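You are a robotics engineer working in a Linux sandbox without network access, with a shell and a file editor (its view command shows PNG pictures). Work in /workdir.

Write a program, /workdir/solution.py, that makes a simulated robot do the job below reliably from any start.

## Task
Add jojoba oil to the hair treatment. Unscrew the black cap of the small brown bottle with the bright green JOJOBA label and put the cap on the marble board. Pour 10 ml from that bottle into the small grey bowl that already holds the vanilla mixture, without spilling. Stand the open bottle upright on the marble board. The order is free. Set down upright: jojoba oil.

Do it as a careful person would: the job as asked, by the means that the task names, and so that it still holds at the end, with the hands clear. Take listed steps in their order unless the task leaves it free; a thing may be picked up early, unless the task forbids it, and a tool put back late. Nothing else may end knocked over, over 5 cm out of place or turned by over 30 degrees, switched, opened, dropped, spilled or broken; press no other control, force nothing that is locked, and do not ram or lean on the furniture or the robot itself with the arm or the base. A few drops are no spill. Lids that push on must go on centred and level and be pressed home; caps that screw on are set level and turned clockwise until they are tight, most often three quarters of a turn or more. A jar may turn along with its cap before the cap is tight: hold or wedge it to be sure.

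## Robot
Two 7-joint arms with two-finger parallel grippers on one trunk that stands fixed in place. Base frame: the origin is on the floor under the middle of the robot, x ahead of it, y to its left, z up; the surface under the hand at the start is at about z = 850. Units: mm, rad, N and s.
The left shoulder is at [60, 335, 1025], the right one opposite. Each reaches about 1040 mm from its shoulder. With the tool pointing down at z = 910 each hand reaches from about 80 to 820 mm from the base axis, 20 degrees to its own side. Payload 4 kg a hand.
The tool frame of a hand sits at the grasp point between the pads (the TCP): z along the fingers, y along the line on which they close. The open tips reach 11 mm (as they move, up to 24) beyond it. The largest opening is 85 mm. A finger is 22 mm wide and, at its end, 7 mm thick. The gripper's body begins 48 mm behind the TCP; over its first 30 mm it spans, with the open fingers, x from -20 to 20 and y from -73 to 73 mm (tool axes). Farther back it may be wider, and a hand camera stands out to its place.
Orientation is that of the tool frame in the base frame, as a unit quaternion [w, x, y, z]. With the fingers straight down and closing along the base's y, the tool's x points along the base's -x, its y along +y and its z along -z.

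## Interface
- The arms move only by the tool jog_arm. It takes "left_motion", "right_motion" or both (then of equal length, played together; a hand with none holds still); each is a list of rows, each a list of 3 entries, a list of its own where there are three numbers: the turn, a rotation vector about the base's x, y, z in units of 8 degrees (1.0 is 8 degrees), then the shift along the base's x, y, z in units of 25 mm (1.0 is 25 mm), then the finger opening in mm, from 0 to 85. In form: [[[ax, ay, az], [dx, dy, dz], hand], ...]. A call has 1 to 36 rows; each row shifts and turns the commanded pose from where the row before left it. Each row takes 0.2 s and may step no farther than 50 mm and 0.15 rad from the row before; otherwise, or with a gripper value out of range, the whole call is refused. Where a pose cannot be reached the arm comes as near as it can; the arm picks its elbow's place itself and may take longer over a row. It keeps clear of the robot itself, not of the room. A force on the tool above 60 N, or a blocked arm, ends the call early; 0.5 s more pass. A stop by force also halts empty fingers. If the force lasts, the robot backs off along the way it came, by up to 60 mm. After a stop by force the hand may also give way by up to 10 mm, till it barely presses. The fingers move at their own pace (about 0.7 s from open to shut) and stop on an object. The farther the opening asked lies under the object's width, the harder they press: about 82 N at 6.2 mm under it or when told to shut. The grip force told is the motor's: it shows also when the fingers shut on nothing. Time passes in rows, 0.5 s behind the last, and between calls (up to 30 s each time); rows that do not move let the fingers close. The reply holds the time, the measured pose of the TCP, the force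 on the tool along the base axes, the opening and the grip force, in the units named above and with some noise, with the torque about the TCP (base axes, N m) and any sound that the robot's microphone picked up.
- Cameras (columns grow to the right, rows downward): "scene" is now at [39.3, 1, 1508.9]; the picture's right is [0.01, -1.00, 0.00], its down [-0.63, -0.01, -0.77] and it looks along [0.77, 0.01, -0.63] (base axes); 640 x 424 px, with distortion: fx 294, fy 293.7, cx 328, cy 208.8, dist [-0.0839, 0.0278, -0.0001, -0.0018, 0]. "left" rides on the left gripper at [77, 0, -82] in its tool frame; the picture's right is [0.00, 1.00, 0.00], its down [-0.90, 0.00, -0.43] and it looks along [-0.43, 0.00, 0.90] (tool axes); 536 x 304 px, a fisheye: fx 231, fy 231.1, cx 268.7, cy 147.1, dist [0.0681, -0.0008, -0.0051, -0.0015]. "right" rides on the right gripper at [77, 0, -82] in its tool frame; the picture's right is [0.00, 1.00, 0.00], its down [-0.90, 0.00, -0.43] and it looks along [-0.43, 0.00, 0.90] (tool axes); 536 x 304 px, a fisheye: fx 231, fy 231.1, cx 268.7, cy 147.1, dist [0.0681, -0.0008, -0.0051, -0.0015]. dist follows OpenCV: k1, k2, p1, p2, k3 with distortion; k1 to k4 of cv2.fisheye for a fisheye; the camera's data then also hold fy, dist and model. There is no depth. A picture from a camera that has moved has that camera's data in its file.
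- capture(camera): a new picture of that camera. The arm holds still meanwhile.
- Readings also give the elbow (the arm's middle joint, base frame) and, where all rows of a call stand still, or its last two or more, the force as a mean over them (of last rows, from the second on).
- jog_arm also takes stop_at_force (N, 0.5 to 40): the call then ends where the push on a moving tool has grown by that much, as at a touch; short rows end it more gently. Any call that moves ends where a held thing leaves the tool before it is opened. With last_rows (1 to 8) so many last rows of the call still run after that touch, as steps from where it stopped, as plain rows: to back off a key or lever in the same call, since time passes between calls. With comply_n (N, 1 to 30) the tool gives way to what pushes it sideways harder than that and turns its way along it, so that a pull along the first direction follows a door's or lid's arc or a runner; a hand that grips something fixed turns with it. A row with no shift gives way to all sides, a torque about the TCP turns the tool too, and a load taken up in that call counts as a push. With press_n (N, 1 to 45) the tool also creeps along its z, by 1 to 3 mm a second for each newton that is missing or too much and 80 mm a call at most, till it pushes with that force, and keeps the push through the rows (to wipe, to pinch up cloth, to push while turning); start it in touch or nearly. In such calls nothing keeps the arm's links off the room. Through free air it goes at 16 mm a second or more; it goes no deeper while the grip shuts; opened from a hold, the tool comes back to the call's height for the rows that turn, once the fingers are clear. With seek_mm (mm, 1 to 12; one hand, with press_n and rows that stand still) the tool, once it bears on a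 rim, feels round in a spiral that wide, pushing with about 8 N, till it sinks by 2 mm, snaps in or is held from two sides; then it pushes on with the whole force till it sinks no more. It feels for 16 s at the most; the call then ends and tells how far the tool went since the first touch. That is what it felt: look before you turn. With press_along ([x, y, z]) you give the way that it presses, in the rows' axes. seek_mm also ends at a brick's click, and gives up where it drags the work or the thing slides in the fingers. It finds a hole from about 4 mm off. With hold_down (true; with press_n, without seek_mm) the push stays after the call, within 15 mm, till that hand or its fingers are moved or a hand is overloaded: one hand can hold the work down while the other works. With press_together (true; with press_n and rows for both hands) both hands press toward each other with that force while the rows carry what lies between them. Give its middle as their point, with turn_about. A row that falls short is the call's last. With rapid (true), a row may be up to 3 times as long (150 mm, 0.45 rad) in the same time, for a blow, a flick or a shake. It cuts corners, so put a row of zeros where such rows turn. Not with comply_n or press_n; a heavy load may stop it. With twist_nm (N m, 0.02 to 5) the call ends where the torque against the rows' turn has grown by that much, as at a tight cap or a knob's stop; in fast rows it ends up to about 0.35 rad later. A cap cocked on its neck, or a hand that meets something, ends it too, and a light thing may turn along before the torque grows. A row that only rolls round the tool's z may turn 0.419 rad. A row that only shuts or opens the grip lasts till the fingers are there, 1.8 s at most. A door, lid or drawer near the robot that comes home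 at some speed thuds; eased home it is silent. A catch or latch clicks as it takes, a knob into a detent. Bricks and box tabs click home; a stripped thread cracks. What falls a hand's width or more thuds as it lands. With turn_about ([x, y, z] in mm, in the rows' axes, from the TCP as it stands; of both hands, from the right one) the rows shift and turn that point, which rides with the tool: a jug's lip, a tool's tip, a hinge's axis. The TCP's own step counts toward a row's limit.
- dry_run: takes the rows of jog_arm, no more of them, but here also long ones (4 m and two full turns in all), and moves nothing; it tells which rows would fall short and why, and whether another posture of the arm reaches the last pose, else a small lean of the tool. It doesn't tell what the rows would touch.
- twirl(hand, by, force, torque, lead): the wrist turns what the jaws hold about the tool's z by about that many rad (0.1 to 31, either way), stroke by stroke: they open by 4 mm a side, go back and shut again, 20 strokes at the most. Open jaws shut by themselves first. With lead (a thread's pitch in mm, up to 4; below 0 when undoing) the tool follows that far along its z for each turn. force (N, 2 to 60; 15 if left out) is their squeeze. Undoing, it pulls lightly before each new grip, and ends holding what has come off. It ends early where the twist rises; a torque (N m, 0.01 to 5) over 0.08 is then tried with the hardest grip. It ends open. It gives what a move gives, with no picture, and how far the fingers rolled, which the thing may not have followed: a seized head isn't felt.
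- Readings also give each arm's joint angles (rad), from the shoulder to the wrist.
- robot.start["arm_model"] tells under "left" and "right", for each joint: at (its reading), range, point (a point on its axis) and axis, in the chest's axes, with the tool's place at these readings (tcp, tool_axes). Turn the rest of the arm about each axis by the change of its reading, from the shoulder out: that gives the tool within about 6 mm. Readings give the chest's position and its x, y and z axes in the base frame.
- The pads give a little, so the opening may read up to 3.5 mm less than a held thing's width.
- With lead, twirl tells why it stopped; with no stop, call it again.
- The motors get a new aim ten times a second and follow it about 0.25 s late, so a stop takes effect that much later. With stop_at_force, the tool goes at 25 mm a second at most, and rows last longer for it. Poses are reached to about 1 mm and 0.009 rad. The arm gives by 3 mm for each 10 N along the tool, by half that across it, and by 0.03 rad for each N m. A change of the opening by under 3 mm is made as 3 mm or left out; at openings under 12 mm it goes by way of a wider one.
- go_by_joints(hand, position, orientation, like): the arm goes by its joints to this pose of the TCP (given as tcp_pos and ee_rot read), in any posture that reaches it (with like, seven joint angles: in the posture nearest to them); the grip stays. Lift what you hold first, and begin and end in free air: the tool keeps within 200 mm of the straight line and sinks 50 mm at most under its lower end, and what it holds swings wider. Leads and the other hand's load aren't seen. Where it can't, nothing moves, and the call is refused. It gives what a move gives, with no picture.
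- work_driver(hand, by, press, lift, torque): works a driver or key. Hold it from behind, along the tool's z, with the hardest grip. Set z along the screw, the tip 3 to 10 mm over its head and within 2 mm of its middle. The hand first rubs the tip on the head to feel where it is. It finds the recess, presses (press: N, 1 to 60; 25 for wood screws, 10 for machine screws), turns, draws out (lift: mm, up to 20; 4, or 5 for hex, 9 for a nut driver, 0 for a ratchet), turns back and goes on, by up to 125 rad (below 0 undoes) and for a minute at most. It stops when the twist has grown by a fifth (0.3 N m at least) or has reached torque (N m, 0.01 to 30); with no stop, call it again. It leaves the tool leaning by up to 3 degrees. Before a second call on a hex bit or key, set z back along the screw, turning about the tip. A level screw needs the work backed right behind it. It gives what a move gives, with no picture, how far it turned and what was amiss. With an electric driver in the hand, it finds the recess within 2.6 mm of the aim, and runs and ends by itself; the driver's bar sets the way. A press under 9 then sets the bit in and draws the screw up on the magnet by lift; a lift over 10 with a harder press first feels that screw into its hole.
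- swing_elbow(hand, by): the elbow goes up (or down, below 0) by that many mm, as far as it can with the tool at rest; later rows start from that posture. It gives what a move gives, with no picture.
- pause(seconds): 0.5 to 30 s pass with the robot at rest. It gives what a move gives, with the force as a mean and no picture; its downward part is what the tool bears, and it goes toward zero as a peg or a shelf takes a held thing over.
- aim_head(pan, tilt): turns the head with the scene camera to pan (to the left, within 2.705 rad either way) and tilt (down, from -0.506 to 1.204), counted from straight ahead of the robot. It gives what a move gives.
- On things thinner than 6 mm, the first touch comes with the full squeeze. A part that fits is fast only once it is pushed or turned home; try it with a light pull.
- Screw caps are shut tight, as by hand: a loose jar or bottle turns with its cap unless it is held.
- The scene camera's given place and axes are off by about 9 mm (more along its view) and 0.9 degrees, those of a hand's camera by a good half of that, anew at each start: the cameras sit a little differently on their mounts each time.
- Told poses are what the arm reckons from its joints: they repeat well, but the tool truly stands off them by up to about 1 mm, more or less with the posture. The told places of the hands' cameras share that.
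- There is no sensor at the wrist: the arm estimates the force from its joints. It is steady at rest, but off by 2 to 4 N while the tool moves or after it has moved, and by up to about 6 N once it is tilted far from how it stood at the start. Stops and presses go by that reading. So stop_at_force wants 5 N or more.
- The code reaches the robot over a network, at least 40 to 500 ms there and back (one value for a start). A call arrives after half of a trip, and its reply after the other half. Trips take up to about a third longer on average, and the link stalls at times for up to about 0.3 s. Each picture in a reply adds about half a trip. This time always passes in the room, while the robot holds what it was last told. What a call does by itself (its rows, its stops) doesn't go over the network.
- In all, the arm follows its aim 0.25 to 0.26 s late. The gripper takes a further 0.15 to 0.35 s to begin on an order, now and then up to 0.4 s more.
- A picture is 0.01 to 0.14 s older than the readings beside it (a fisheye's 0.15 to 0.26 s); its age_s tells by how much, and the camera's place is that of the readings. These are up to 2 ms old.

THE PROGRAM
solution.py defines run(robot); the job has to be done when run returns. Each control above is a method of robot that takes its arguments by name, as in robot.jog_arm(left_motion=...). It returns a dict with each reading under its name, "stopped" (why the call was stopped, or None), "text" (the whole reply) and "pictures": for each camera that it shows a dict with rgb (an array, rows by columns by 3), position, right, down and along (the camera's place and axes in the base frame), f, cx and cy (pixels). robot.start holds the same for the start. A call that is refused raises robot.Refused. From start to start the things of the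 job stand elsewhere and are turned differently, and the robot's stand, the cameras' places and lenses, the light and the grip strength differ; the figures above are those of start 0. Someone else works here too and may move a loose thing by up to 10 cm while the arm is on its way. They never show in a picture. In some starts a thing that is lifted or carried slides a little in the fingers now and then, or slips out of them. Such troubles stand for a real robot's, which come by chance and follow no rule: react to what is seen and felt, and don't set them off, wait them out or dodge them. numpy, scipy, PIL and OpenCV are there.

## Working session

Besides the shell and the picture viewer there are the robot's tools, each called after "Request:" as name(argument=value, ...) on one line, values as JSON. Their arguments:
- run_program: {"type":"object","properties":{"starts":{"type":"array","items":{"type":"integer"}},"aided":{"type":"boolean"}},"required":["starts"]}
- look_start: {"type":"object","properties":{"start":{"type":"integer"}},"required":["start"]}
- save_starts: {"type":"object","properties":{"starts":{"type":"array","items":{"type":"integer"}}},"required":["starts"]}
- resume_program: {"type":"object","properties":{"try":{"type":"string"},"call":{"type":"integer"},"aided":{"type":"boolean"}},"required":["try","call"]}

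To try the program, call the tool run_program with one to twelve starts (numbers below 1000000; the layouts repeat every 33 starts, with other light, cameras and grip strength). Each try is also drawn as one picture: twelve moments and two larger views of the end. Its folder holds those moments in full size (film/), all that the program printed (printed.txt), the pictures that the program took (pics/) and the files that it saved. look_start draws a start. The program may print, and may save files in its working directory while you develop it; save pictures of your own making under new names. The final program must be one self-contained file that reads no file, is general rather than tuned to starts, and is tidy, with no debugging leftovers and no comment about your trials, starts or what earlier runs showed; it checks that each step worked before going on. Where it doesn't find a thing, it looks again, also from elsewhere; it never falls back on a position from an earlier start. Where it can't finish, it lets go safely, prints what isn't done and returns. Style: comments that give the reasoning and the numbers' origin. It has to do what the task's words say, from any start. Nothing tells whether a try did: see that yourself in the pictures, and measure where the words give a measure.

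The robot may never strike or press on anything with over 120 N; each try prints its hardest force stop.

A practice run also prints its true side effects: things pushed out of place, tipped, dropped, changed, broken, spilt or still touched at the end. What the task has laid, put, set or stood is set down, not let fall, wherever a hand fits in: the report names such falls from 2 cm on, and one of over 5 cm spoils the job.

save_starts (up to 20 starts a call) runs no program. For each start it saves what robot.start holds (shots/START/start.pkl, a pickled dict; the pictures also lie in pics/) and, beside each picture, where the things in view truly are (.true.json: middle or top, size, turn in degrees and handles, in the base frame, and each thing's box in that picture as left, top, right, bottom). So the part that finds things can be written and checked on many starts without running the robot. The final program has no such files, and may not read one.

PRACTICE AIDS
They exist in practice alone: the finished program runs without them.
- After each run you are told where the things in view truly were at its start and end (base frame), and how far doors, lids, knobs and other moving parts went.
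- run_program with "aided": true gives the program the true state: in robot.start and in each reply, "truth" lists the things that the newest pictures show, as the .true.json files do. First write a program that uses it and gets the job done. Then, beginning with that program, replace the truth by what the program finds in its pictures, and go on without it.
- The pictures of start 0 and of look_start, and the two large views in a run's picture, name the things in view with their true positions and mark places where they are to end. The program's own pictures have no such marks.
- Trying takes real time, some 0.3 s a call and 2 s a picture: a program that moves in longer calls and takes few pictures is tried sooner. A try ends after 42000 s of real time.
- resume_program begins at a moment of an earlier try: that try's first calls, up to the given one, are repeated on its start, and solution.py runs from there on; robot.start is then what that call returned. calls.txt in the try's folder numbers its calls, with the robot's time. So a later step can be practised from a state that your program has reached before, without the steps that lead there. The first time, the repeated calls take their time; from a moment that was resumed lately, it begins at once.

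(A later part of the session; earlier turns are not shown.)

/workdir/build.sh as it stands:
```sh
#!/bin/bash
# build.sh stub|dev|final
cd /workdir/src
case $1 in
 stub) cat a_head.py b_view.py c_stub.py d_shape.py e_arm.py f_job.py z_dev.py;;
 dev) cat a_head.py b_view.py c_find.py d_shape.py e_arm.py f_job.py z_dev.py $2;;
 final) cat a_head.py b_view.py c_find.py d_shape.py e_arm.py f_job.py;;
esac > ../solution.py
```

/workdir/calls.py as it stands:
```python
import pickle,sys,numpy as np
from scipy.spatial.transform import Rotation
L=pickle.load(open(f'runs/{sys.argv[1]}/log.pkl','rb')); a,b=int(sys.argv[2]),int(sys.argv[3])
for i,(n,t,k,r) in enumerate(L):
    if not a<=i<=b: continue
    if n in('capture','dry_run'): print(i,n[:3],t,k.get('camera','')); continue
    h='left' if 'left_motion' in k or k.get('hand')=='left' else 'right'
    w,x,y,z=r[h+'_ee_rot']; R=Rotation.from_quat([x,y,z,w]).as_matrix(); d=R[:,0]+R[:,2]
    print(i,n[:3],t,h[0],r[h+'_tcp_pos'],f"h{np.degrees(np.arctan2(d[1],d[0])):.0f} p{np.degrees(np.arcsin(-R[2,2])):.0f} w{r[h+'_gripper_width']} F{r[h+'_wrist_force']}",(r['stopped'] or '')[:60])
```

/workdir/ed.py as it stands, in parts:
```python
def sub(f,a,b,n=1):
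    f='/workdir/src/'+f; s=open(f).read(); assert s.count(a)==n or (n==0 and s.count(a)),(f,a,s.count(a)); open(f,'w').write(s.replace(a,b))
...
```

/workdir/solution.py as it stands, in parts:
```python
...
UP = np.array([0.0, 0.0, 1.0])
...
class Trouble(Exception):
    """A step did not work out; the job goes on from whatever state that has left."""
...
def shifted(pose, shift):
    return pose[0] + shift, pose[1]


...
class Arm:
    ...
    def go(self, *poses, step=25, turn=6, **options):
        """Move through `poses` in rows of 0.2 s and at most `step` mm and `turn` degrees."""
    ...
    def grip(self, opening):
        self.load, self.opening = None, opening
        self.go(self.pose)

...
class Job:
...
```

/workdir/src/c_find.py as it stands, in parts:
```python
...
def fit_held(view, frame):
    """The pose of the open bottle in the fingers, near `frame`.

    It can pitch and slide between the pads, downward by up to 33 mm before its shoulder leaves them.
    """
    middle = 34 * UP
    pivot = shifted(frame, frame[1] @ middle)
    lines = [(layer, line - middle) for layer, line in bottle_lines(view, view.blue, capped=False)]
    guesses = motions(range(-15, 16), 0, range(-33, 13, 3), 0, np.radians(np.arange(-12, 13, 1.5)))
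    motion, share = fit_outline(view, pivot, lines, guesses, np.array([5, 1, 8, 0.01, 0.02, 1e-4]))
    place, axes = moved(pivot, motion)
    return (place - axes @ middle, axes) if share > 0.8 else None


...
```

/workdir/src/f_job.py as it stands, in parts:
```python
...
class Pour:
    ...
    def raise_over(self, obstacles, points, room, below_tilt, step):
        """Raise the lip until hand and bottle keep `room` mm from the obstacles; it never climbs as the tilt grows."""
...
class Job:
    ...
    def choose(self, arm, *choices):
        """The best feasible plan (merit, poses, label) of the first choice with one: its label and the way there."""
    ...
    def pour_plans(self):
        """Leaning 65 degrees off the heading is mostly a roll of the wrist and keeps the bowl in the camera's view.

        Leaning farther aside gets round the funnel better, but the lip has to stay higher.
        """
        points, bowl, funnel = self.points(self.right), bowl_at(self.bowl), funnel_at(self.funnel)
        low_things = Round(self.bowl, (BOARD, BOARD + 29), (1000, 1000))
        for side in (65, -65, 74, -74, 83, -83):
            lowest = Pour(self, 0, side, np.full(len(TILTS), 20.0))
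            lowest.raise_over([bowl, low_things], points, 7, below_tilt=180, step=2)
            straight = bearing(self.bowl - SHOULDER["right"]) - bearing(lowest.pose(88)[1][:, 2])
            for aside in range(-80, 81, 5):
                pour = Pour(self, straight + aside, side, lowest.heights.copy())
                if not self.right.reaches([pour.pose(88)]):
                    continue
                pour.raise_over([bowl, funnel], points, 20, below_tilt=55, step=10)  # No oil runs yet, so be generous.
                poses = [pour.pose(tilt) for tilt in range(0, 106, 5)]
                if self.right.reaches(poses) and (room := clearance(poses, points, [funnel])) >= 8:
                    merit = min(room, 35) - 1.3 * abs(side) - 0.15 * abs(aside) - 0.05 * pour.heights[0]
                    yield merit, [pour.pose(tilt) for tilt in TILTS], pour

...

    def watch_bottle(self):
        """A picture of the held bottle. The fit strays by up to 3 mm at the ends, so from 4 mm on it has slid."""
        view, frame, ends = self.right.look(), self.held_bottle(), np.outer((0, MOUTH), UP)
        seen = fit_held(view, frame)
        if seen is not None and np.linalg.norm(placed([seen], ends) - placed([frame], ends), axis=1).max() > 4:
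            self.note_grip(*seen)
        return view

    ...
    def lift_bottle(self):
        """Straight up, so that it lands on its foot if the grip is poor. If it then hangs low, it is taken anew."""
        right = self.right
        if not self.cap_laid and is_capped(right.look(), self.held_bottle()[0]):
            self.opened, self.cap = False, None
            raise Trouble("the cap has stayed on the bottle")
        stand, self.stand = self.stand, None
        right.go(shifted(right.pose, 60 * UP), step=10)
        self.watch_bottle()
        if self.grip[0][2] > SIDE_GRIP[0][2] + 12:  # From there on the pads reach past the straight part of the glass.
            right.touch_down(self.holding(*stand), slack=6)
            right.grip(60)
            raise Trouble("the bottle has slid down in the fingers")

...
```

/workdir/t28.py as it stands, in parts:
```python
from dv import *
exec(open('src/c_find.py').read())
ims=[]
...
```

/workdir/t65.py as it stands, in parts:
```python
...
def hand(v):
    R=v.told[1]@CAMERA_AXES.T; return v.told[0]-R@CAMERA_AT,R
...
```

```bash
cd /workdir && cat > tmp/e.py <<'E'
from ed import *
sub('src/c_find.py','''    """The pose of the open bottle in the fingers, near `frame`.

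    It can pitch and slide between the pads, downward by up to 33 mm before its shoulder leaves them.
    """''','''    """The pose of the open bottle in the fingers, near `frame`, and the share of its outline that shows there.

    It can pitch and slide between the pads, downward by up to 39 mm. Held by its shoulder only, it can also roll.
    """''')
sub('src/c_find.py','range(-33, 13, 3)','range(-39, 13, 3)')
sub('src/c_find.py','np.array([5, 1, 8, 0.01, 0.02, 1e-4])','np.array([5, 1, 8, 0.03, 0.02, 1e-4])')
sub('src/c_find.py','return (place - axes @ middle, axes) if share > 0.8 else None','return (place - axes @ middle, axes), share')
sub('src/f_job.py','def watch_bottle(self):','def watch_bottle(self, enough=0.8):')
sub('src/f_job.py','''        seen = fit_held(view, frame)
        if seen is not None and np''','''        seen, share = fit_held(view, frame)
        if share > enough and np''')
sub('src/f_job.py','''        self.watch_bottle()
        if self.grip[0][2] > SIDE''','''        self.watch_bottle(enough=0)  # A slide that is missed here costs more than a false alarm.
        if self.grip[0][2] > SIDE''')
sub('src/f_job.py','''                pour.raise_over([bowl, funnel], points, 20, below_tilt=55, step=10)  # No oil runs yet, so be generous.
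''','''                # No oil runs yet, so be generous; most of all on arriving, as the bottle may slide down on the way.
                pour.raise_over([bowl], points, 40, below_tilt=15, step=5)
                pour.raise_over([bowl, funnel], points, 20, below_tilt=55, step=10)
''')
sub('src/f_job.py','''        right = self.right
        pour, way = self.choose(right, self.pour_plans())
        right.go(*way, step=20, turn=4)
        self.watch_bottle()
''','''        right, planned = self.right, self.grip
        pour, way = self.choose(right, self.pour_plans())
        right.go(*way, step=20, turn=4)
        self.watch_bottle()
        if np.linalg.norm(self.grip[0] - planned[0]) > 10:  # That uses up the room planned for the hand.
            raise Trouble("the bottle has slid in the fingers")
''')
E
cat ed.py; PYTHONPATH=. python tmp/e.py && ./build.sh final && diff solution.py old/solution_031.py; cat t45.py | head -60
```

```text
def sub(f,a,b,n=1):
    f='/workdir/src/'+f; s=open(f).read(); assert s.count(a)==n or (n==0 and s.count(a)),(f,a,s.count(a)); open(f,'w').write(s.replace(a,b))
def between(f,a,b,new):
    f='/workdir/src/'+f; s=open(f).read(); i=s.index(a); j=s.index(b,i) if b else len(s); open(f,'w').write(s[:i]+new+s[j:])
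# offline planner check on all layouts
from dv import *
import time,sys
class Fake:
    def __init__(s,r): s.start=load(r)[0][3]
def setpose(arm,pose):
    x,y,z,w=Rotation.from_matrix(pose[1]).as_quat(); arm.readings.update({arm.side+'_tcp_pos':pose[0],arm.side+'_ee_rot':[w,x,y,z]})
Arm.can_follow=lambda s,p:True
class Stop(Exception): pass
got=[]; ch=Job.choose
def choose(s,*a): got.append(ch(s,*a)); raise Stop
Job.choose=choose
def plan(f,*a):
    try: f(*a)
    except Stop: return got[-1]
r='018_start51'; sv=[v for v in frames(r) if v.tag.startswith('survey')]
board=Board(np.array([687.,-234,BOARD]),7,sv); j0=Job(Fake(r))
import copy
for n in range(int(sys.argv[1]),33,int(sys.argv[2])):
    T={}
    for f in glob.glob(f'shots/{n}/pics/*.true.json'):
        for t in json.load(open(f))['things']: T.setdefault(t['name'],t)
    B=T['marble board']; bc=at_height(B['centre'],BOARD); j=copy.copy(j0); j.tried=[]
    board.put(bc,B['yaw']); j.board=board; j.bowl=at_height(T['small mixing bowl']['centre'],RIM-1); j.funnel=bc+board.axes@[101.1,-91.4,0]
    J=at_height(T['jojoba oil bottle']['centre'],TABLE); h=bearing(J-SHOULDER['right'])-30; j.home=J,h
    setpose(j.right,j.holding(J,h)); j.right.load=32; setpose(j.left,(J+134*UP,facing(h-50,90))); j.left.load=22.6
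    loc=lambda q:str(((q-bc)@board.axes)[:2].round().astype(int).tolist()).replace(' ','')
    j.cap_pitch,j.cap_upright=90,True; out=f'{n:2} '
    try:
        (spot,p,pose),way=plan(j.put_cap); j.tried.append(spot); j.cap=spot; out+=f'cap {loc(spot) if spot[2]>860 else "table"} p{p}'
        setpose(j.left,REST['left']); j.left.load=None
        pour,way=plan(j.choose,j.right,j.pour_plans()); out+=f' pour {pour.heading:.0f} {pour.side}'
        setpose(j.right,pour.pose(0)); (b,hd),way=plan(j.put_bottle); out+=f' put {loc(b)} h{hd:.0f}'; j.tried.append(b)
        if spot[2]<860:
            j.bottle=b; j.right.load=None; setpose(j.right,REST['right']); j.cap=None; j.left.load=22; setpose(j.left,(spot+65*UP,facing(-14,56))); j.cap_pitch=56
            (spot,p,pose),way=plan(j.put_cap); out+=f' cap {loc(spot) if spot[2]>860 else "table"} p{p}'
    except Trouble as e: out+=' !! '+str(e)
    print(out,flush=True)Traceback (most recent call last):
  File "/workdir/tmp/e.py", line 2, in <module>
    sub('src/c_find.py','''    """The pose of the open bottle in the fingers, near `frame`.
    ~~~^^^^^^^^^^^^^^^^^^^^^^^^^^^^^^^^^^^^^^^^^^^^^^^^^^^^^^^^^^^^^^^^^^^^^^^^^^^^^^^^^^^^
    
    
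    ...<3 lines>...
        It can pitch and slide between the pads, downward by up to 39 mm. Held by its shoulder only, it can also roll.
        ^^^^^^^^^^^^^^^^^^^^^^^^^^^^^^^^^^^^^^^^^^^^^^^^^^^^^^^^^^^^^^^^^^^^^^^^^^^^^^^^^^^^^^^^^^^^^^^^^^^^^^^^^^^^^^
        """''')
        ^^^^^^^
  File "/workdir/ed.py", line 2, in sub
    f='/workdir/src/'+f; s=open(f).read(); assert s.count(a)==n or (n==0 and s.count(a)),(f,a,s.count(a)); open(f,'w').write(s.replace(a,b))
                           ~~~~^^^
FileNotFoundError: [Errno 2] No such file or directory: '/workdir/src/src/c_find.py'
```

```bash
cd /workdir && sed -i "s#'src/#'#" tmp/e.py && PYTHONPATH=. python tmp/e.py && ./build.sh final && diff old/solution_031.py solution.py; awk 'length>120' solution.py; (python t45.py 0 2 > tmp/a.txt & python t45.py 1 2 > tmp/b.txt; wait); cat tmp/a.txt tmp/b.txt | sort -n
```

```text
368c368
<     """The pose of the open bottle in the fingers, near `frame`.
---
>     """The pose of the open bottle in the fingers, near `frame`, and the share of its outline that shows there.
370c370
<     It can pitch and slide between the pads, downward by up to 33 mm before its shoulder leaves them.
---
>     It can pitch and slide between the pads, downward by up to 39 mm. Held by its shoulder only, it can also roll.
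375,376c375,376
<     guesses = motions(range(-15, 16), 0, range(-33, 13, 3), 0, np.radians(np.arange(-12, 13, 1.5)))
<     motion, share = fit_outline(view, pivot, lines, guesses, np.array([5, 1, 8, 0.01, 0.02, 1e-4]))
---
>     guesses = motions(range(-15, 16), 0, range(-39, 13, 3), 0, np.radians(np.arange(-12, 13, 1.5)))
>     motion, share = fit_outline(view, pivot, lines, guesses, np.array([5, 1, 8, 0.03, 0.02, 1e-4]))
378c378
<     return (place - axes @ middle, axes) if share > 0.8 else None
---
>     return (place - axes @ middle, axes), share
865c865,867
<                 pour.raise_over([bowl, funnel], points, 20, below_tilt=55, step=10)  # No oil runs yet, so be generous.
---
>                 # No oil runs yet, so be generous; most of all on arriving, as the bottle may slide down on the way.
>                 pour.raise_over([bowl], points, 40, below_tilt=15, step=5)
>                 pour.raise_over([bowl, funnel], points, 20, below_tilt=55, step=10)
912c914
<     def watch_bottle(self):
---
>     def watch_bottle(self, enough=0.8):
915,916c917,918
<         seen = fit_held(view, frame)
<         if seen is not None and np.linalg.norm(placed([seen], ends) - placed([frame], ends), axis=1).max() > 4:
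---
>         seen, share = fit_held(view, frame)
>         if share > enough and np.linalg.norm(placed([seen], ends) - placed([frame], ends), axis=1).max() > 4:
1083c1085
<         self.watch_bottle()
---
>         self.watch_bottle(enough=0)  # A slide that is missed here costs more than a false alarm.
1090c1092
<         right = self.right
---
>         right, planned = self.right, self.grip
1093a1096,1097
>         if np.linalg.norm(self.grip[0] - planned[0]) > 10:  # That uses up the room planned for the hand.
>             raise Trouble("the bottle has slid in the fingers")
 0 cap [-92,-32] p62 pour -73 -65 put [-80,40] h-44
 1 cap [-8,76] p80 pour 50 65 put [-56,40] h-19
 2 cap [4,64] p70 pour 53 65 put [-68,28] h1
 3 cap [-56,64] p62 pour -45 -65 put [4,64] h-5
 4 cap [-20,88] p70 pour 44 65 put [16,52] h-8
 5 cap [4,76] p80 pour 58 65 put [-56,40] h-9
 6 cap [-92,-8] p62 pour -65 -65 put [-80,64] h-27
 7 cap [-92,-20] p70 pour -36 -65 put [-8,64] h-46
 8 cap [-92,-8] p70 pour -60 -65 put [-80,64] h-22
 9 cap [-8,76] p70 pour 48 65 put [-56,40] h-22
10 cap [-8,64] p62 pour 54 65 put [-56,40] h3
11 cap [4,64] p90 pour -39 -65 put [-44,88] h48
12 cap [4,64] p70 pour 109 65 put [-56,64] h12
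13 cap [16,64] p80 pour 115 65 put [-44,52] h33
14 cap table p90 pour -31 -65 put [-92,16] h-10 cap [-80,-44] p50
15 cap [-44,76] p90 pour -35 -65 put [-68,28] h21
16 cap [-92,-20] p70 pour -59 -65 put [-80,52] h-24
17 cap [-92,-32] p62 pour -43 -65 put [-80,64] h10
18 cap [-56,88] p80 pour -42 -65 put [4,64] h15
19 cap [-8,64] p70 pour -40 -65 put [-68,28] h13
20 cap [4,76] p70 pour 64 65 put [-44,52] h16
21 cap [4,76] p70 pour 55 65 put [-44,52] h7
22 cap [4,64] p90 pour 73 65 put [-56,40] h27
23 cap [-92,4] p70 pour -60 -65 put [-56,76] h-38
24 cap [-32,88] p70 pour -43 -65 put [-68,28] h10
25 cap [-80,28] p80 pour -34 -65 put [4,64] h-10
26 cap [4,64] p90 pour 75 65 put [-56,40] h29
27 cap [-92,-20] p70 pour -47 -65 put [-80,64] h-2
28 cap [4,76] p80 pour 59 65 put [-44,52] h9
29 cap table p90 pour -44 -65 put [4,64] h-20 cap [-68,40] p56
30 cap [4,64] p90 pour -59 -65 put [-56,52] h-19
31 cap [-80,28] p80 pour -25 -65 put [4,64] h-2
32 cap [-92,4] p80 pour -68 -65 put [-32,76] h-59
```

```bash
cd /workdir && cat > src/x_slide.py <<'E'

_lift, _go, _N = Job.lift_bottle, Arm.go, [0]
def lift_bottle(s):
    _N[0] += 1
    if _N[0] == 1:
        def go(a, *p, **k):
            Arm.go = _go; load = a.load
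            a.grip(38); a.go(shifted(a.pose, 33 * UP)); a.grip(0); a.load = load; a.go(*p, **k)
        Arm.go = go
        if s.home[0][1] < -60 or _LATE:
            print("unnoticed slide"); s.stand = None; s.right.go(shifted(s.right.pose, 60 * UP), step=10); return
    _lift(s)
Job.lift_bottle = lift_bottle
_LATE = False
E
sed -i 's/if s.home\[0\]\[1\] < -60 or _LATE:/if _LATE:/' src/x_slide.py; ./build.sh dev x_slide.py; tail -14 solution.py
```

```text
_lift, _go, _N = Job.lift_bottle, Arm.go, [0]
def lift_bottle(s):
    _N[0] += 1
    if _N[0] == 1:
        def go(a, *p, **k):
            Arm.go = _go; load = a.load
            a.grip(38); a.go(shifted(a.pose, 33 * UP)); a.grip(0); a.load = load; a.go(*p, **k)
        Arm.go = go
        if _LATE:
            print("unnoticed slide"); s.stand = None; s.right.go(shifted(s.right.pose, 60 * UP), step=10); return
    _lift(s)
Job.lift_bottle = lift_bottle
_LATE = False
```

Request:
run_program(starts=[119,97])

```text
start 119: the program ran to its end; ended at 341 s after 144 calls; force stops 0; side effects: none; picture: runs/032_start119/film.png
truly, at the start (base frame, mm): jojoba oil bottle middle [500.0, 80.0, 891.0], turned -90.0 degrees; marble board middle [773.0, -99.0, 859.0], turned 93.0 degrees; small mixing bowl middle [826.0, -92.0, 886.0], turned 93.0 degrees; bottle cap middle [500.0, 80.0, 928.0], turned -90.0 degrees; bottle cap middle [675.0, 340.0, 940.0], turned -72.0 degrees; vanilla extract bottle middle [675.0, 340.0, 897.0], turned -72.0 degrees; left table drawer middle [509.0, 250.0, 751.0], slid to 0.0 (shut 0.0, open 320.0); dropper middle [767.0, 65.0, 876.0], turned 102.0 degrees; tablespoon measure middle [766.0, 6.0, 871.0], turned -151.0 degrees; bottle cap middle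 [730.0, 430.0, 925.0], turned -78.0 degrees
truly, at the end (base frame, mm): jojoba oil bottle middle [748.0, -166.0, 909.0], turned -94.0 degrees; marble board middle [773.0, -99.0, 859.0], turned 93.0 degrees; small mixing bowl middle [826.0, -92.0, 886.0], turned 93.0 degrees; bottle cap middle [675.0, 340.0, 940.0], turned -72.0 degrees; vanilla extract bottle middle [675.0, 340.0, 897.0], turned -72.0 degrees; bottle cap middle [695.0, 515.0, 925.0], turned -65.0 degrees; bottle cap middle [730.0, 430.0, 925.0], turned -78.0 degrees; left bulb wall of the serum bottle middle [641.0, 612.0, 948.0], slid to -0.0 (shut 0.0, open 4.0); teaspoon measure middle [658.0, -535.0, 852.0], turned -8.0 degrees; peppermint oil bottle middle [695.0, 515.0, 889.0], turned -65.0 degrees; rosemary oil bottle middle [730.0, 430.0, 889.0], turned -78.0 degrees; dropper middle [640.0, 615.0, 898.0], turned -70.0 degrees; right table drawer middle [508.0, -450.0, 751.0], slid to 0.0 (shut 0.0, open 320.0); half-teaspoon measure middle [654.0, -587.0, 852.0], turned -2.0 degrees; left table drawer middle [509.0, 250.0, 751.0], slid to 0.0 (shut 0.0, open 320.0); hair oil bottle middle [640.0, 615.0, 889.0], turned -70.0 degrees
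truly, parts that move: left table drawer slides from 0 (shut) to 320 (open) mm: 0 at the start, 0 to 0 on the way, 0 at the end; left bulb wall of the serum bottle slides from 0 (shut) to 4 (open) mm: -0 at the start, -0 to -0 on the way, -0 at the end; right bulb wall of the serum bottle slides from 0 (shut) to 4 (open) mm: -0 at the start, -0 to -0 on the way, -0 at the end; right bulb wall of the blue bottle slides from 0 (shut) to 4 (open) mm: -0 at the start, -0 to -0 on the way, -0 at the end; right table drawer slides from 0 (shut) to 320 (open) mm: 0 at the start, 0 to 0 on the way, 0 at the end; left bulb wall of the blue bottle slides from 0 (shut) to 4 (open) mm: -0 at the start, -0 to -0 on the way, -0 at the end
lift_bottle: what the right hand held has slipped out
lift_bottle: the bottle has slid down in the fingers
The puddle shows 10.8 ml of oil.
All is done.
oil [0.4, 10.8] end 90.2 regrips 4 dry 0 refused 0 pitches [70]

start 97: the program ran to its end; ended at 270 s after 120 calls; force stops 0; side effects: none; picture: runs/032_start97/film.png
truly, at the start (base frame, mm): jojoba oil bottle middle [550.0, 30.0, 891.0], turned -90.0 degrees; marble board middle [824.0, 9.0, 859.0], turned -4.0 degrees; small mixing bowl middle [825.0, -44.0, 886.0], turned -4.0 degrees; bottle cap middle [550.0, 30.0, 928.0], turned -90.0 degrees
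truly, at the end (base frame, mm): jojoba oil bottle middle [815.0, 84.0, 909.0], turned -87.0 degrees; marble board middle [824.0, 9.0, 859.0], turned -4.0 degrees; small mixing bowl middle [825.0, -44.0, 886.0], turned -4.0 degrees; bottle cap middle [725.0, 290.0, 940.0], turned -72.0 degrees; left bulb wall of the serum bottle middle [691.0, 563.0, 948.0], slid to -0.0 (shut 0.0, open 4.0); right bulb wall of the serum bottle middle [689.0, 567.0, 948.0], slid to -0.0 (shut 0.0, open 4.0); bottle cap middle [745.0, 465.0, 925.0], turned -65.0 degrees; vanilla extract bottle middle [725.0, 290.0, 897.0], turned -72.0 degrees; dropper middle [690.0, 565.0, 898.0], turned -70.0 degrees; bottle cap middle [780.0, 380.0, 925.0], turned -78.0 degrees; hair oil bottle middle [690.0, 565.0, 889.0], turned -70.0 degrees; peppermint oil bottle middle [745.0, 465.0, 889.0], turned -65.0 degrees; right table drawer middle [558.0, -500.0, 751.0], slid to 0.0 (shut 0.0, open 320.0); teaspoon measure middle [708.0, -585.0, 852.0], turned -8.0 degrees; rosemary oil bottle middle [780.0, 380.0, 889.0], turned -78.0 degrees; left table drawer middle [558.0, 200.0, 751.0], slid to 0.0 (shut 0.0, open 320.0)
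truly, parts that move: left bulb wall of the serum bottle slides from 0 (shut) to 4 (open) mm: -0 at the start, -0 to -0 on the way, -0 at the end; right bulb wall of the serum bottle slides from 0 (shut) to 4 (open) mm: -0 at the start, -0 to -0 on the way, -0 at the end; left table drawer slides from 0 (shut) to 320 (open) mm: 0 at the start, 0 to 0 on the way, 0 at the end; right bulb wall of the blue bottle slides from 0 (shut) to 4 (open) mm: -0 at the start, -0 to -0 on the way, -0 at the end; right table drawer slides from 0 (shut) to 320 (open) mm: 0 at the start, 0 to 0 on the way, 0 at the end
lift_bottle: what the right hand held has slipped out
The puddle shows 9.4 ml of oil.
All is done.
oil [0.6, 9.4] end 90.0 regrips 1 dry 0 refused 0 pitches [80]
```

```bash
cd /workdir && ls runs | tail -4 && sed -i 's/^_LATE = False/_LATE = True/; s/33 \* UP/28 * UP/' src/x_slide.py && ./build.sh dev x_slide.py && tail -13 solution.py
```

```text
031_start118
031_start119
032_start119
032_start97
_lift, _go, _N = Job.lift_bottle, Arm.go, [0]
def lift_bottle(s):
    _N[0] += 1
    if _N[0] == 1:
        def go(a, *p, **k):
            Arm.go = _go; load = a.load
            a.grip(38); a.go(shifted(a.pose, 28 * UP)); a.grip(0); a.load = load; a.go(*p, **k)
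        Arm.go = go
        if _LATE:
            print("unnoticed slide"); s.stand = None; s.right.go(shifted(s.right.pose, 60 * UP), step=10); return
    _lift(s)
Job.lift_bottle = lift_bottle
_LATE = True
```

Request:
run_program(starts=[119,101,113])

```text
start 119: the program ran to its end; ended at 300 s after 124 calls; force stops 0; side effects: none; picture: runs/033_start119/film.png
truly, at the start (base frame, mm): jojoba oil bottle middle [500.0, 80.0, 891.0], turned -90.0 degrees; marble board middle [773.0, -99.0, 859.0], turned 93.0 degrees; small mixing bowl middle [826.0, -92.0, 886.0], turned 93.0 degrees; bottle cap middle [500.0, 80.0, 928.0], turned -90.0 degrees; bottle cap middle [675.0, 340.0, 940.0], turned -72.0 degrees; vanilla extract bottle middle [675.0, 340.0, 897.0], turned -72.0 degrees; left table drawer middle [509.0, 250.0, 751.0], slid to 0.0 (shut 0.0, open 320.0); dropper middle [767.0, 65.0, 876.0], turned 102.0 degrees; tablespoon measure middle [766.0, 6.0, 871.0], turned -151.0 degrees; bottle cap middle [730.0, 430.0, 925.0], turned -78.0 degrees
truly, at the end (base frame, mm): jojoba oil bottle middle [747.0, -167.0, 909.0], turned -93.0 degrees; marble board middle [773.0, -99.0, 859.0], turned 93.0 degrees; small mixing bowl middle [826.0, -92.0, 886.0], turned 93.0 degrees; bottle cap middle [675.0, 340.0, 940.0], turned -72.0 degrees; vanilla extract bottle middle [675.0, 340.0, 897.0], turned -72.0 degrees; bottle cap middle [695.0, 515.0, 925.0], turned -65.0 degrees; bottle cap middle [730.0, 430.0, 925.0], turned -78.0 degrees; left bulb wall of the serum bottle middle [641.0, 612.0, 948.0], slid to -0.0 (shut 0.0, open 4.0); teaspoon measure middle [658.0, -535.0, 852.0], turned -8.0 degrees; peppermint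 oil bottle middle [695.0, 515.0, 889.0], turned -65.0 degrees; rosemary oil bottle middle [730.0, 430.0, 889.0], turned -78.0 degrees; dropper middle [640.0, 615.0, 898.0], turned -70.0 degrees; right table drawer middle [508.0, -450.0, 751.0], slid to 0.0 (shut 0.0, open 320.0); half-teaspoon measure middle [654.0, -587.0, 852.0], turned -2.0 degrees; left table drawer middle [509.0, 250.0, 751.0], slid to 0.0 (shut 0.0, open 320.0); hair oil bottle middle [640.0, 615.0, 889.0], turned -70.0 degrees
truly, parts that move: left table drawer slides from 0 (shut) to 320 (open) mm: 0 at the start, 0 to 0 on the way, 0 at the end; left bulb wall of the serum bottle slides from 0 (shut) to 4 (open) mm: -0 at the start, -0 to -0 on the way, -0 at the end; right bulb wall of the serum bottle slides from 0 (shut) to 4 (open) mm: -0 at the start, -0 to -0 on the way, -0 at the end; right bulb wall of the blue bottle slides from 0 (shut) to 4 (open) mm: -0 at the start, -0 to -0 on the way, -0 at the end; right table drawer slides from 0 (shut) to 320 (open) mm: 0 at the start, 0 to 0 on the way, 0 at the end; left bulb wall of the blue bottle slides from 0 (shut) to 4 (open) mm: -0 at the start, -0 to -0 on the way, -0 at the end
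unnoticed slide
lift_bottle: what the right hand held has slipped out
The puddle shows 10.8 ml of oil.
All is done.
oil [0.0, 10.8] end 90.6 regrips 1 dry 0 refused 0 pitches [70]

start 101: the program ran to its end; ended at 250 s after 81 calls; force stops 0; side effects: mixing bowl tipped; mixing bowl was pushed out of place; picture: runs/033_start101/film.png
truly, at the start (base frame, mm): jojoba oil bottle middle [550.0, 30.0, 891.0], turned -90.0 degrees; marble board middle [644.0, -261.0, 859.0], turned 91.0 degrees; small mixing bowl middle [697.0, -256.0, 886.0], turned 91.0 degrees; bottle cap middle [550.0, 30.0, 928.0], turned -90.0 degrees; tablespoon measure middle [641.0, -157.0, 871.0], turned -153.0 degrees; funnel middle [734.0, -154.0, 963.0], turned 81.0 degrees; dropper middle [644.0, -98.0, 876.0], turned 100.0 degrees; right bulb wall of the serum bottle middle [689.0, 567.0, 948.0], slid to -0.0 (shut 0.0, open 4.0); left bulb wall of the serum bottle middle [691.0, 563.0, 948.0], slid to -0.0 (shut 0.0, open 4.0); left bulb wall of the blue bottle middle [692.0, -87.0, 884.0], slid to -0.0 (shut 0.0, open 4.0); dropper middle [690.0, 565.0, 898.0], turned -70.0 degrees; cobalt dropper bottle middle [734.0, -159.0, 907.0], turned 91.0 degrees; hair oil bottle middle [690.0, 565.0, 889.0], turned -70.0 degrees
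truly, at the end (base frame, mm): jojoba oil bottle middle [698.0, -282.0, 909.0], turned -52.0 degrees; marble board middle [644.0, -261.0, 859.0], turned 91.0 degrees; small mixing bowl middle [748.0, -305.0, 876.0], turned 105.0 degrees; bottle cap middle [586.0, -274.0, 875.0], turned -55.0 degrees; funnel middle [734.0, -154.0, 963.0], turned 81.0 degrees; tablespoon measure middle [641.0, -157.0, 871.0], turned -153.0 degrees; dropper middle [644.0, -98.0, 876.0], turned 100.0 degrees; right bulb wall of the blue bottle middle [693.0, -92.0, 884.0], slid to -0.0 (shut 0.0, open 4.0); left bulb wall of the blue bottle middle [692.0, -87.0, 884.0], slid to -0.0 (shut 0.0, open 4.0); cobalt dropper bottle middle [734.0, -159.0, 907.0], turned 91.0 degrees; bottle cap middle [725.0, 290.0, 940.0], turned -72.0 degrees; bottle cap middle [745.0, 465.0, 925.0], turned -65.0 degrees; vanilla extract bottle middle [725.0, 290.0, 897.0], turned -72.0 degrees; bottle cap middle [780.0, 380.0, 925.0], turned -78.0 degrees; hair oil bottle middle [690.0, 565.0, 889.0], turned -70.0 degrees; peppermint oil bottle middle [745.0, 465.0, 889.0], turned -65.0 degrees
truly, parts that move: right bulb wall of the serum bottle slides from 0 (shut) to 4 (open) mm: -0 at the start, -0 to -0 on the way, -0 at the end; left bulb wall of the serum bottle slides from 0 (shut) to 4 (open) mm: -0 at the start, -0 to -0 on the way, -0 at the end; left bulb wall of the blue bottle slides from 0 (shut) to 4 (open) mm: -0 at the start, -0 to -0 on the way, -0 at the end; right bulb wall of the blue bottle slides from 0 (shut) to 4 (open) mm: -0 at the start, -0 to -0 on the way, -0 at the end; left table drawer slides from 0 (shut) to 320 (open) mm: 0 at the start, 0 to 0 on the way, 0 at the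 end; right table drawer slides from 0 (shut) to 320 (open) mm: 0 at the start, 0 to 0 on the way, 0 at the end
unnoticed slide
pour: what the right hand held has slipped out
take_bottle: there is no clear way to the bottle
take_bottle: there is no clear way to the bottle
take_bottle: there is no clear way to the bottle
take_bottle: there is no clear way to the bottle
take_bottle: there is no clear way to the bottle
Not done, or not seen to be: set the cap upright on the board, pour 10 ml.
oil [] end None regrips 0 dry 0 refused 0 pitches [70]

start 113: the program ran to its end; ended at 327 s after 136 calls; force stops 0; side effects: none; picture: runs/033_start113/film.png
truly, at the start (base frame, mm): jojoba oil bottle middle [600.0, 80.0, 891.0], turned -90.0 degrees; marble board middle [956.0, -97.0, 859.0], turned -79.0 degrees; small mixing bowl middle [905.0, -111.0, 886.0], turned -79.0 degrees; bottle cap middle [600.0, 80.0, 928.0], turned -90.0 degrees; left table drawer middle [609.0, 250.0, 751.0], slid to 0.0 (shut 0.0, open 320.0); bottle cap middle [775.0, 340.0, 940.0], turned -72.0 degrees
truly, at the end (base frame, mm): jojoba oil bottle middle [1000.0, -5.0, 909.0], turned -83.0 degrees; marble board middle [956.0, -97.0, 859.0], turned -79.0 degrees; small mixing bowl middle [905.0, -111.0, 886.0], turned -79.0 degrees; bottle cap middle [775.0, 340.0, 940.0], turned -72.0 degrees; vanilla extract bottle middle [775.0, 340.0, 897.0], turned -72.0 degrees; right table drawer middle [608.0, -450.0, 751.0], slid to 0.0 (shut 0.0, open 320.0)
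truly, parts that move: left table drawer slides from 0 (shut) to 320 (open) mm: 0 at the start, 0 to 0 on the way, 0 at the end; left bulb wall of the serum bottle slides from 0 (shut) to 4 (open) mm: -0 at the start, -0 to -0 on the way, -0 at the end; right bulb wall of the serum bottle slides from 0 (shut) to 4 (open) mm: -0 at the start, -0 to -0 on the way, -0 at the end; right bulb wall of the blue bottle slides from 0 (shut) to 4 (open) mm: -0 at the start, -0 to -0 on the way, -0 at the end; left bulb wall of the blue bottle slides from 0 (shut) to 4 (open) mm: -0 at the start, -0 to -0 on the way, -0 at the end; right table drawer slides from 0 (shut) to 320 (open) mm: 0 at the start, 0 to 0 on the way, 0 at the end
unnoticed slide
pour: the bottle has slid in the fingers
The puddle shows 10.6 ml of oil.
All is done.
oil [0.4, 8.4, 10.6] end 91.7 regrips 1 dry 0 refused 0 pitches [90, 56, 50]
```

```bash
cd /workdir && python calls.py 033_start101 56 74 2>&1 | cut -c1-330; echo; python calls.py 033_start119 56 68 2>&1 | cut -c1-330; echo; python calls.py 032_start119 56 68 2>&1 | cut -c1-330
```

```text
56 jog withdraw>rise r [701.3, -275.9, 1012.6] h53 p20 w50.0 F[-2.2, -1.9, -1.0] 
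57 jog withdraw>rise r [701.5, -276.4, 1109.9] h53 p20 w50.0 F[-0.5, -0.6, -2.4] 
58 jog withdraw>rise r [701.4, -276.1, 1110.3] h53 p20 w84.8 F[-1.4, -0.7, -1.7] 
59 go_ withdraw r [429.7, -400.1, 1149.9] h-0 p45 w84.8 F[-0.5, -0.3, 0.5] 
60 go_ locate_bottle>view_of r [482.7, -175.3, 1107.9] h-25 p44 w84.8 F[0.3, 0.3, 1.7] 
61 cap locate_bottle>view_of right
62 go_ withdraw l [430.3, 360.2, 1149.5] h-50 p90 w85.3 F[-0.1, 1.1, -0.5] 
63 go_ withdraw r [429.9, -400.2, 1150.7] h0 p45 w84.8 F[-2.0, 1.2, 0.2] 
64 go_ locate_bottle>view_of r [478.6, -183.9, 1108.2] h-26 p44 w84.8 F[-1.6, -0.8, 0.3] 
65 cap locate_bottle>view_of right
66 go_ withdraw l [430.0, 360.3, 1150.2] h-50 p90 w85.3 F[-0.8, 0.4, 0.1] 
67 go_ withdraw r [430.4, -399.9, 1150.4] h0 p45 w84.8 F[-2.0, 0.0, 1.2] 
68 go_ locate_bottle>view_of r [480.5, -184.9, 1107.8] h-26 p44 w84.8 F[-1.6, -0.3, 1.9] 
69 cap locate_bottle>view_of right
70 go_ withdraw l [430.0, 360.2, 1150.2] h-50 p90 w85.3 F[-1.5, 1.2, 0.1] 
71 go_ withdraw r [430.2, -400.0, 1150.2] h0 p45 w84.8 F[-2.2, -1.0, 0.5] 
72 go_ locate_bottle>view_of r [480.3, -184.2, 1108.1] h-26 p44 w84.8 F[-2.9, -0.3, 1.8] 
73 cap locate_bottle>view_of right
74 go_ withdraw l [430.0, 360.2, 1150.2] h-50 p90 w85.3 F[0.2, -0.4, 0.1] 

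56 jog withdraw>rise r [494.1, 79.5, 1109.7] h14 p20 w85.3 F[-0.9, -3.0, -3.5] 
57 go_ withdraw r [429.9, -400.1, 1149.5] h0 p45 w85.3 F[-0.7, -0.9, -1.7] 
58 go_ locate_bottle>view_of r [259.5, 22.9, 1108.4] h14 p44 w85.3 F[1.9, -3.8, -2.9] 
59 cap locate_bottle>view_of right
60 go_ take_bottle r [414.8, 61.7, 1086.8] h13 p20 w85.3 F[-0.7, -2.1, -1.5] 
61 dry take_bottle 
62 jog take_bottle r [435.2, 65.9, 976.6] h13 p20 w85.3 F[-1.3, -3.0, -2.9] 
63 cap take_bottle right
64 jog take_bottle r [436.1, 66.3, 905.8] h13 p20 w85.3 F[-1.4, -2.9, -3.1] 
65 cap take_bottle right
66 jog take_bottle r [504.6, 80.5, 888.0] h13 p20 w85.3 F[-1.4, -1.5, -3.0] 
67 jog take_bottle r [504.3, 80.9, 887.8] h13 p20 w32.1 F[-1.1, -2.1, -3.5] 
68 cap take_bottle right

56 jog withdraw>rise r [493.2, 78.7, 1110.4] h14 p20 w85.3 F[-0.7, -2.1, -3.8] 
57 go_ withdraw r [430.0, -400.6, 1150.3] h0 p45 w85.3 F[-0.6, -1.7, -1.3] 
58 go_ locate_bottle>view_of r [258.6, 22.9, 1108.5] h14 p44 w85.3 F[1.2, -3.1, -1.1] 
59 cap locate_bottle>view_of right
60 go_ take_bottle r [411.9, 62.4, 1086.5] h13 p20 w85.3 F[-0.7, -2.9, -3.2] 
61 dry take_bottle 
62 jog take_bottle r [431.6, 66.6, 976.4] h13 p20 w85.3 F[-2.1, -3.3, -2.4] 
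63 cap take_bottle right
64 jog take_bottle r [433.3, 67.4, 907.2] h14 p20 w85.3 F[-1.1, -1.1, -2.4] 
65 cap take_bottle right
66 jog take_bottle r [501.5, 81.8, 886.7] h13 p20 w85.3 F[-1.5, -2.6, -2.5] 
67 jog take_bottle r [501.0, 81.7, 886.6] h13 p20 w31.6 F[-1.7, -3.0, -2.5] 
68 cap take_bottle right
```

View /workdir/runs/033_start101/film.png

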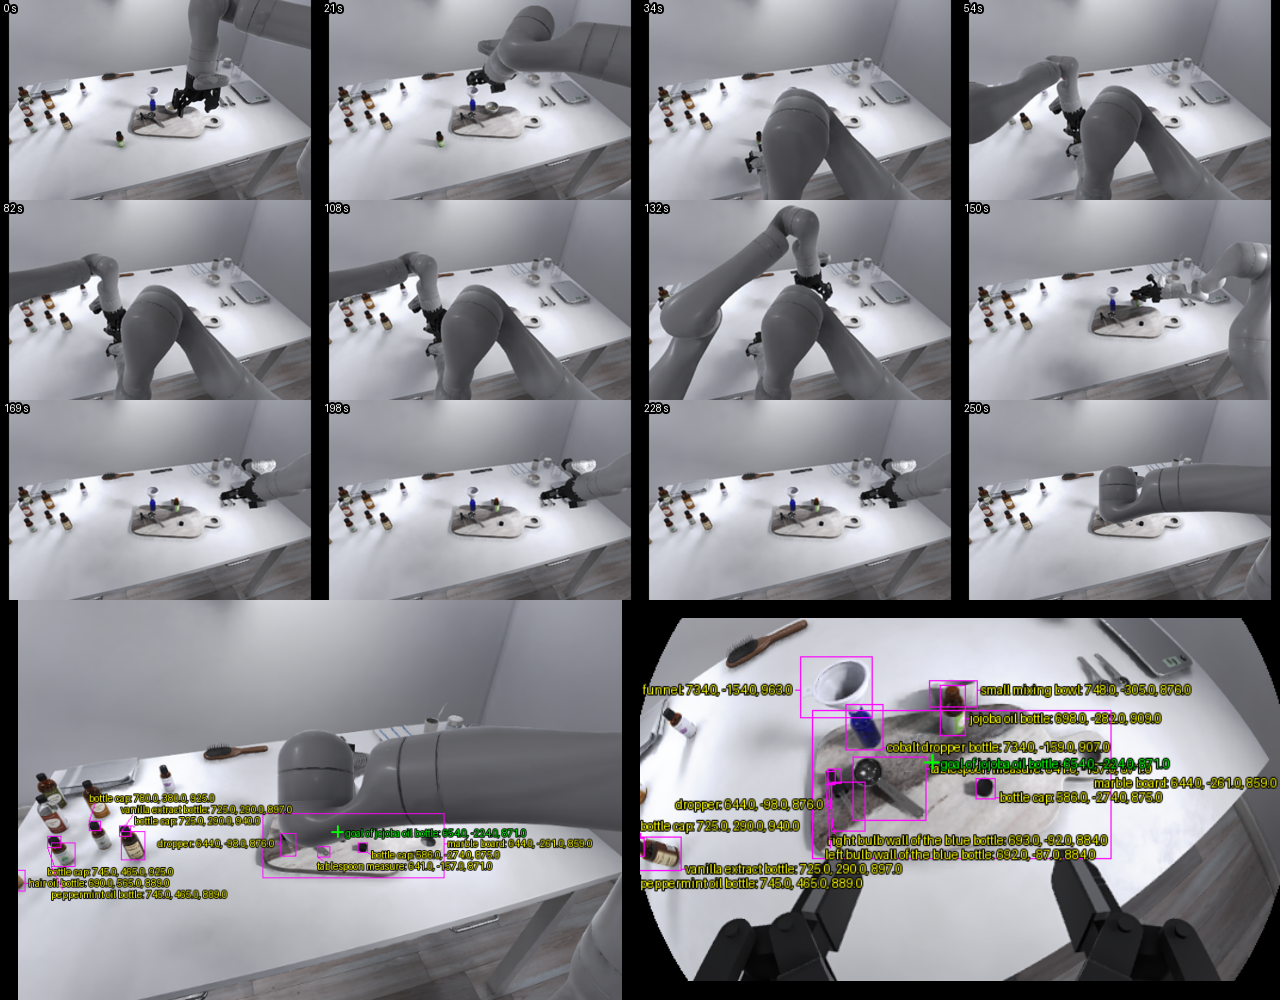

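```bash
cd /workdir && python calls.py 033_start101 44 56 2>&1 | cut -c1-330; echo; python calls.py 033_start119 44 54 2>&1 | cut -c1-330; echo; python calls.py 032_start119 44 54 2>&1 | cut -c1-330; echo;  python calls.py 032_start119 68 78 2>&1 | cut -c1-330; echo; python calls.py 033_start113 44 58 2>&1 | cut -c1-330
```

```text
44 cap put_cap>withdraw>look_down_on_cap left
45 go_ put_cap>withdraw l [429.9, 360.6, 1149.5] h-50 p90 w85.3 F[-1.8, 0.2, -0.6] 
46 jog lift_bottle r [544.3, 29.9, 891.0] h6 p20 w38.4 F[-1.9, -1.0, -0.8] 
47 jog lift_bottle r [544.0, 30.0, 919.2] h6 p20 w38.4 F[-3.5, -0.9, -1.3] 
48 jog lift_bottle r [544.0, 30.0, 919.1] h6 p20 w31.2 F[-3.9, -0.6, -1.2] 
49 jog lift_bottle r [544.7, 29.4, 951.0] h6 p20 w30.0 F[-0.1, -1.4, -0.5] 
50 dry pour>choose 
51 jog pour r [701.7, -275.8, 983.1] h53 p20 w17.2 F[-0.7, -0.4, 0.3] 
52 go_ withdraw l [430.3, 360.2, 1149.4] h-50 p90 w85.3 F[-0.9, -0.5, -0.2] 
53 jog withdraw r [701.6, -276.7, 952.4] h53 p20 w17.2 F[0.3, 1.3, 0.4] stopped in row 19 (right hand): the force on the tool change
54 jog withdraw r [701.7, -276.8, 952.4] h53 p20 w17.2 F[-0.9, 0.6, 0.5] stopped in row 4 (right hand): the force on the tool changed
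55 jog withdraw r [701.7, -276.0, 952.5] h53 p20 w50.0 F[-0.1, 0.9, -0.3] 
56 jog withdraw>rise r [701.3, -275.9, 1012.6] h53 p20 w50.0 F[-2.2, -1.9, -1.0] 

44 cap put_cap>withdraw>look_down_on_cap left
45 go_ put_cap>withdraw l [429.5, 360.0, 1150.5] h-50 p90 w85.3 F[0.7, -0.4, 0.0] 
46 jog lift_bottle r [494.5, 78.7, 891.3] h14 p20 w37.7 F[-0.8, -3.1, -3.6] 
47 jog lift_bottle r [494.5, 78.7, 920.1] h14 p20 w37.7 F[-1.3, -3.2, -3.0] 
48 jog lift_bottle r [494.4, 78.5, 919.4] h14 p20 w30.8 F[-1.4, -3.2, -3.1] 
49 jog lift_bottle r [494.3, 79.6, 951.0] h14 p20 w17.2 F[-1.0, -1.2, -4.3] stopped in row 4 (right hand): the held thing left the tool;
50 go_ withdraw l [429.8, 359.6, 1150.1] h-50 p90 w85.3 F[0.6, -0.3, 0.1] 
51 jog withdraw r [494.8, 79.4, 946.1] h14 p20 w17.2 F[-1.3, -2.2, -2.2] stopped in row 5 (right hand): the force on the tool changed
52 jog withdraw r [494.7, 79.3, 946.0] h14 p20 w17.2 F[-1.1, -2.5, -2.2] stopped in row 4 (right hand): the force on the tool changed
53 jog withdraw r [494.7, 79.3, 946.0] h14 p20 w50.0 F[-1.1, -2.6, -2.7] 
54 jog withdraw>rise r [494.5, 79.4, 1006.3] h14 p20 w50.0 F[-0.6, -1.6, -2.6] 

44 cap put_cap>withdraw>look_down_on_cap left
45 go_ put_cap>withdraw l [429.5, 360.5, 1150.5] h-50 p90 w85.3 F[1.5, -0.2, -0.6] 
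46 jog lift_bottle>lift_bottle r [493.7, 79.4, 890.9] h14 p20 w37.7 F[-0.4, -2.7, -3.1] 
47 jog lift_bottle>lift_bottle r [493.4, 79.4, 924.0] h14 p20 w37.7 F[-0.8, -3.3, -3.0] 
48 jog lift_bottle>lift_bottle r [493.6, 79.4, 924.3] h14 p20 w28.8 F[-0.7, -3.3, -3.5] 
49 jog lift_bottle>lift_bottle r [493.3, 79.3, 949.9] h14 p20 w17.6 F[-0.2, -3.0, -3.9] stopped in row 3 (right hand): the held thing left the tool;
50 go_ withdraw l [429.9, 360.2, 1150.3] h-50 p90 w85.3 F[1.5, -0.4, -0.6] 
51 jog withdraw r [493.3, 79.3, 946.5] h14 p20 w17.6 F[1.5, -2.5, -2.4] stopped in row 5 (right hand): the force on the tool changed
52 jog withdraw r [493.1, 79.3, 946.5] h14 p20 w17.6 F[1.4, -3.0, -1.9] stopped in row 4 (right hand): the force on the tool changed
53 jog withdraw r [493.1, 79.3, 946.4] h14 p20 w50.4 F[1.3, -3.0, -2.8] 
54 jog withdraw>rise r [493.2, 79.7, 1006.7] h14 p20 w50.4 F[-1.6, -2.9, -3.6] 

68 cap take_bottle right
69 jog lift_bottle>lift_bottle r [501.2, 82.1, 947.0] h13 p20 w31.6 F[-0.5, -2.9, -3.6] 
70 cap lift_bottle>lift_bottle>watch_bottle right
71 jog lift_bottle>lift_bottle>touch_down r [498.8, 81.7, 920.6] h13 p20 w31.6 F[-1.8, -2.8, -1.4] 
72 jog lift_bottle>lift_bottle>touch_down r [499.3, 81.9, 910.2] h13 p20 w31.6 F[-1.1, -2.3, -1.8] stopped in row 17 (right hand): the force on the tool change
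73 jog lift_bottle>lift_bottle r [499.3, 81.9, 910.2] h13 p20 w59.6 F[-1.3, -2.2, -2.7] 
74 go_ withdraw l [429.9, 360.2, 1150.3] h-50 p90 w85.3 F[0.1, -0.1, -0.3] 
75 jog withdraw>rise r [498.8, 82.2, 970.1] h13 p20 w59.6 F[-0.4, -2.1, -3.8] 
76 jog withdraw>rise r [499.3, 81.8, 1110.0] h13 p20 w59.6 F[1.2, -2.2, -3.8] 
77 jog withdraw>rise r [499.4, 81.7, 1109.8] h13 p20 w85.3 F[1.1, -2.1, -3.4] 
78 go_ withdraw r [430.2, -399.8, 1149.9] h-0 p45 w85.3 F[0.6, -2.6, -2.6] 

44 cap put_cap>withdraw>look_down_on_cap left
45 go_ put_cap>withdraw l [429.9, 360.2, 1150.1] h-50 p90 w85.3 F[1.9, -0.6, 2.3] 
46 jog lift_bottle r [596.1, 78.0, 891.4] h7 p20 w38.4 F[0.1, 1.4, 0.9] 
47 jog lift_bottle r [596.1, 78.0, 919.1] h7 p20 w38.4 F[-0.5, 0.5, 0.1] 
48 jog lift_bottle r [596.1, 78.0, 919.2] h7 p20 w30.9 F[-0.6, 0.4, 0.2] 
49 jog lift_bottle r [595.6, 77.8, 950.8] h7 p20 w30.9 F[-0.4, 1.6, -0.9] 
50 dry pour>choose 
51 jog pour r [905.6, -94.8, 984.0] h-32 p20 w30.9 F[-0.5, 0.4, -0.1] 
52 cap pour>watch_bottle right
53 go_ withdraw l [430.1, 360.0, 1149.8] h-50 p90 w85.3 F[1.9, 0.4, 2.8] 
54 dry pour>choose 
55 jog pour r [907.8, -95.8, 1016.4] h-32 p20 w30.9 F[-1.0, 1.2, -0.9] 
56 cap pour>watch_bottle right
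57 jog pour>sight_bowl>tilt_to r [909.8, -89.0, 977.9] h-44 p25 w30.9 F[-0.2, -0.6, 0.5] 
58 cap pour>sight_bowl>tilt_to>watch_bottle right
```

```bash
cd /workdir && ./build.sh final && cp solution.py old/solution_034.py && awk 'length>120' solution.py; python -c "import solution" && (python -m pyflakes solution.py 2>&1 | head -5); tail -5 solution.py
```

```text
python3.13: No module named pyflakes
            attempt(job.set_aside, arm)
            attempt(job.withdraw, arm)
    if job.poured is not None:
        print(f"The puddle shows {job.poured:.1f} ml of oil.")
    print("Not done, or not seen to be: " + ", ".join(job.undone()) + "." if job.undone() else "All is done.")
```

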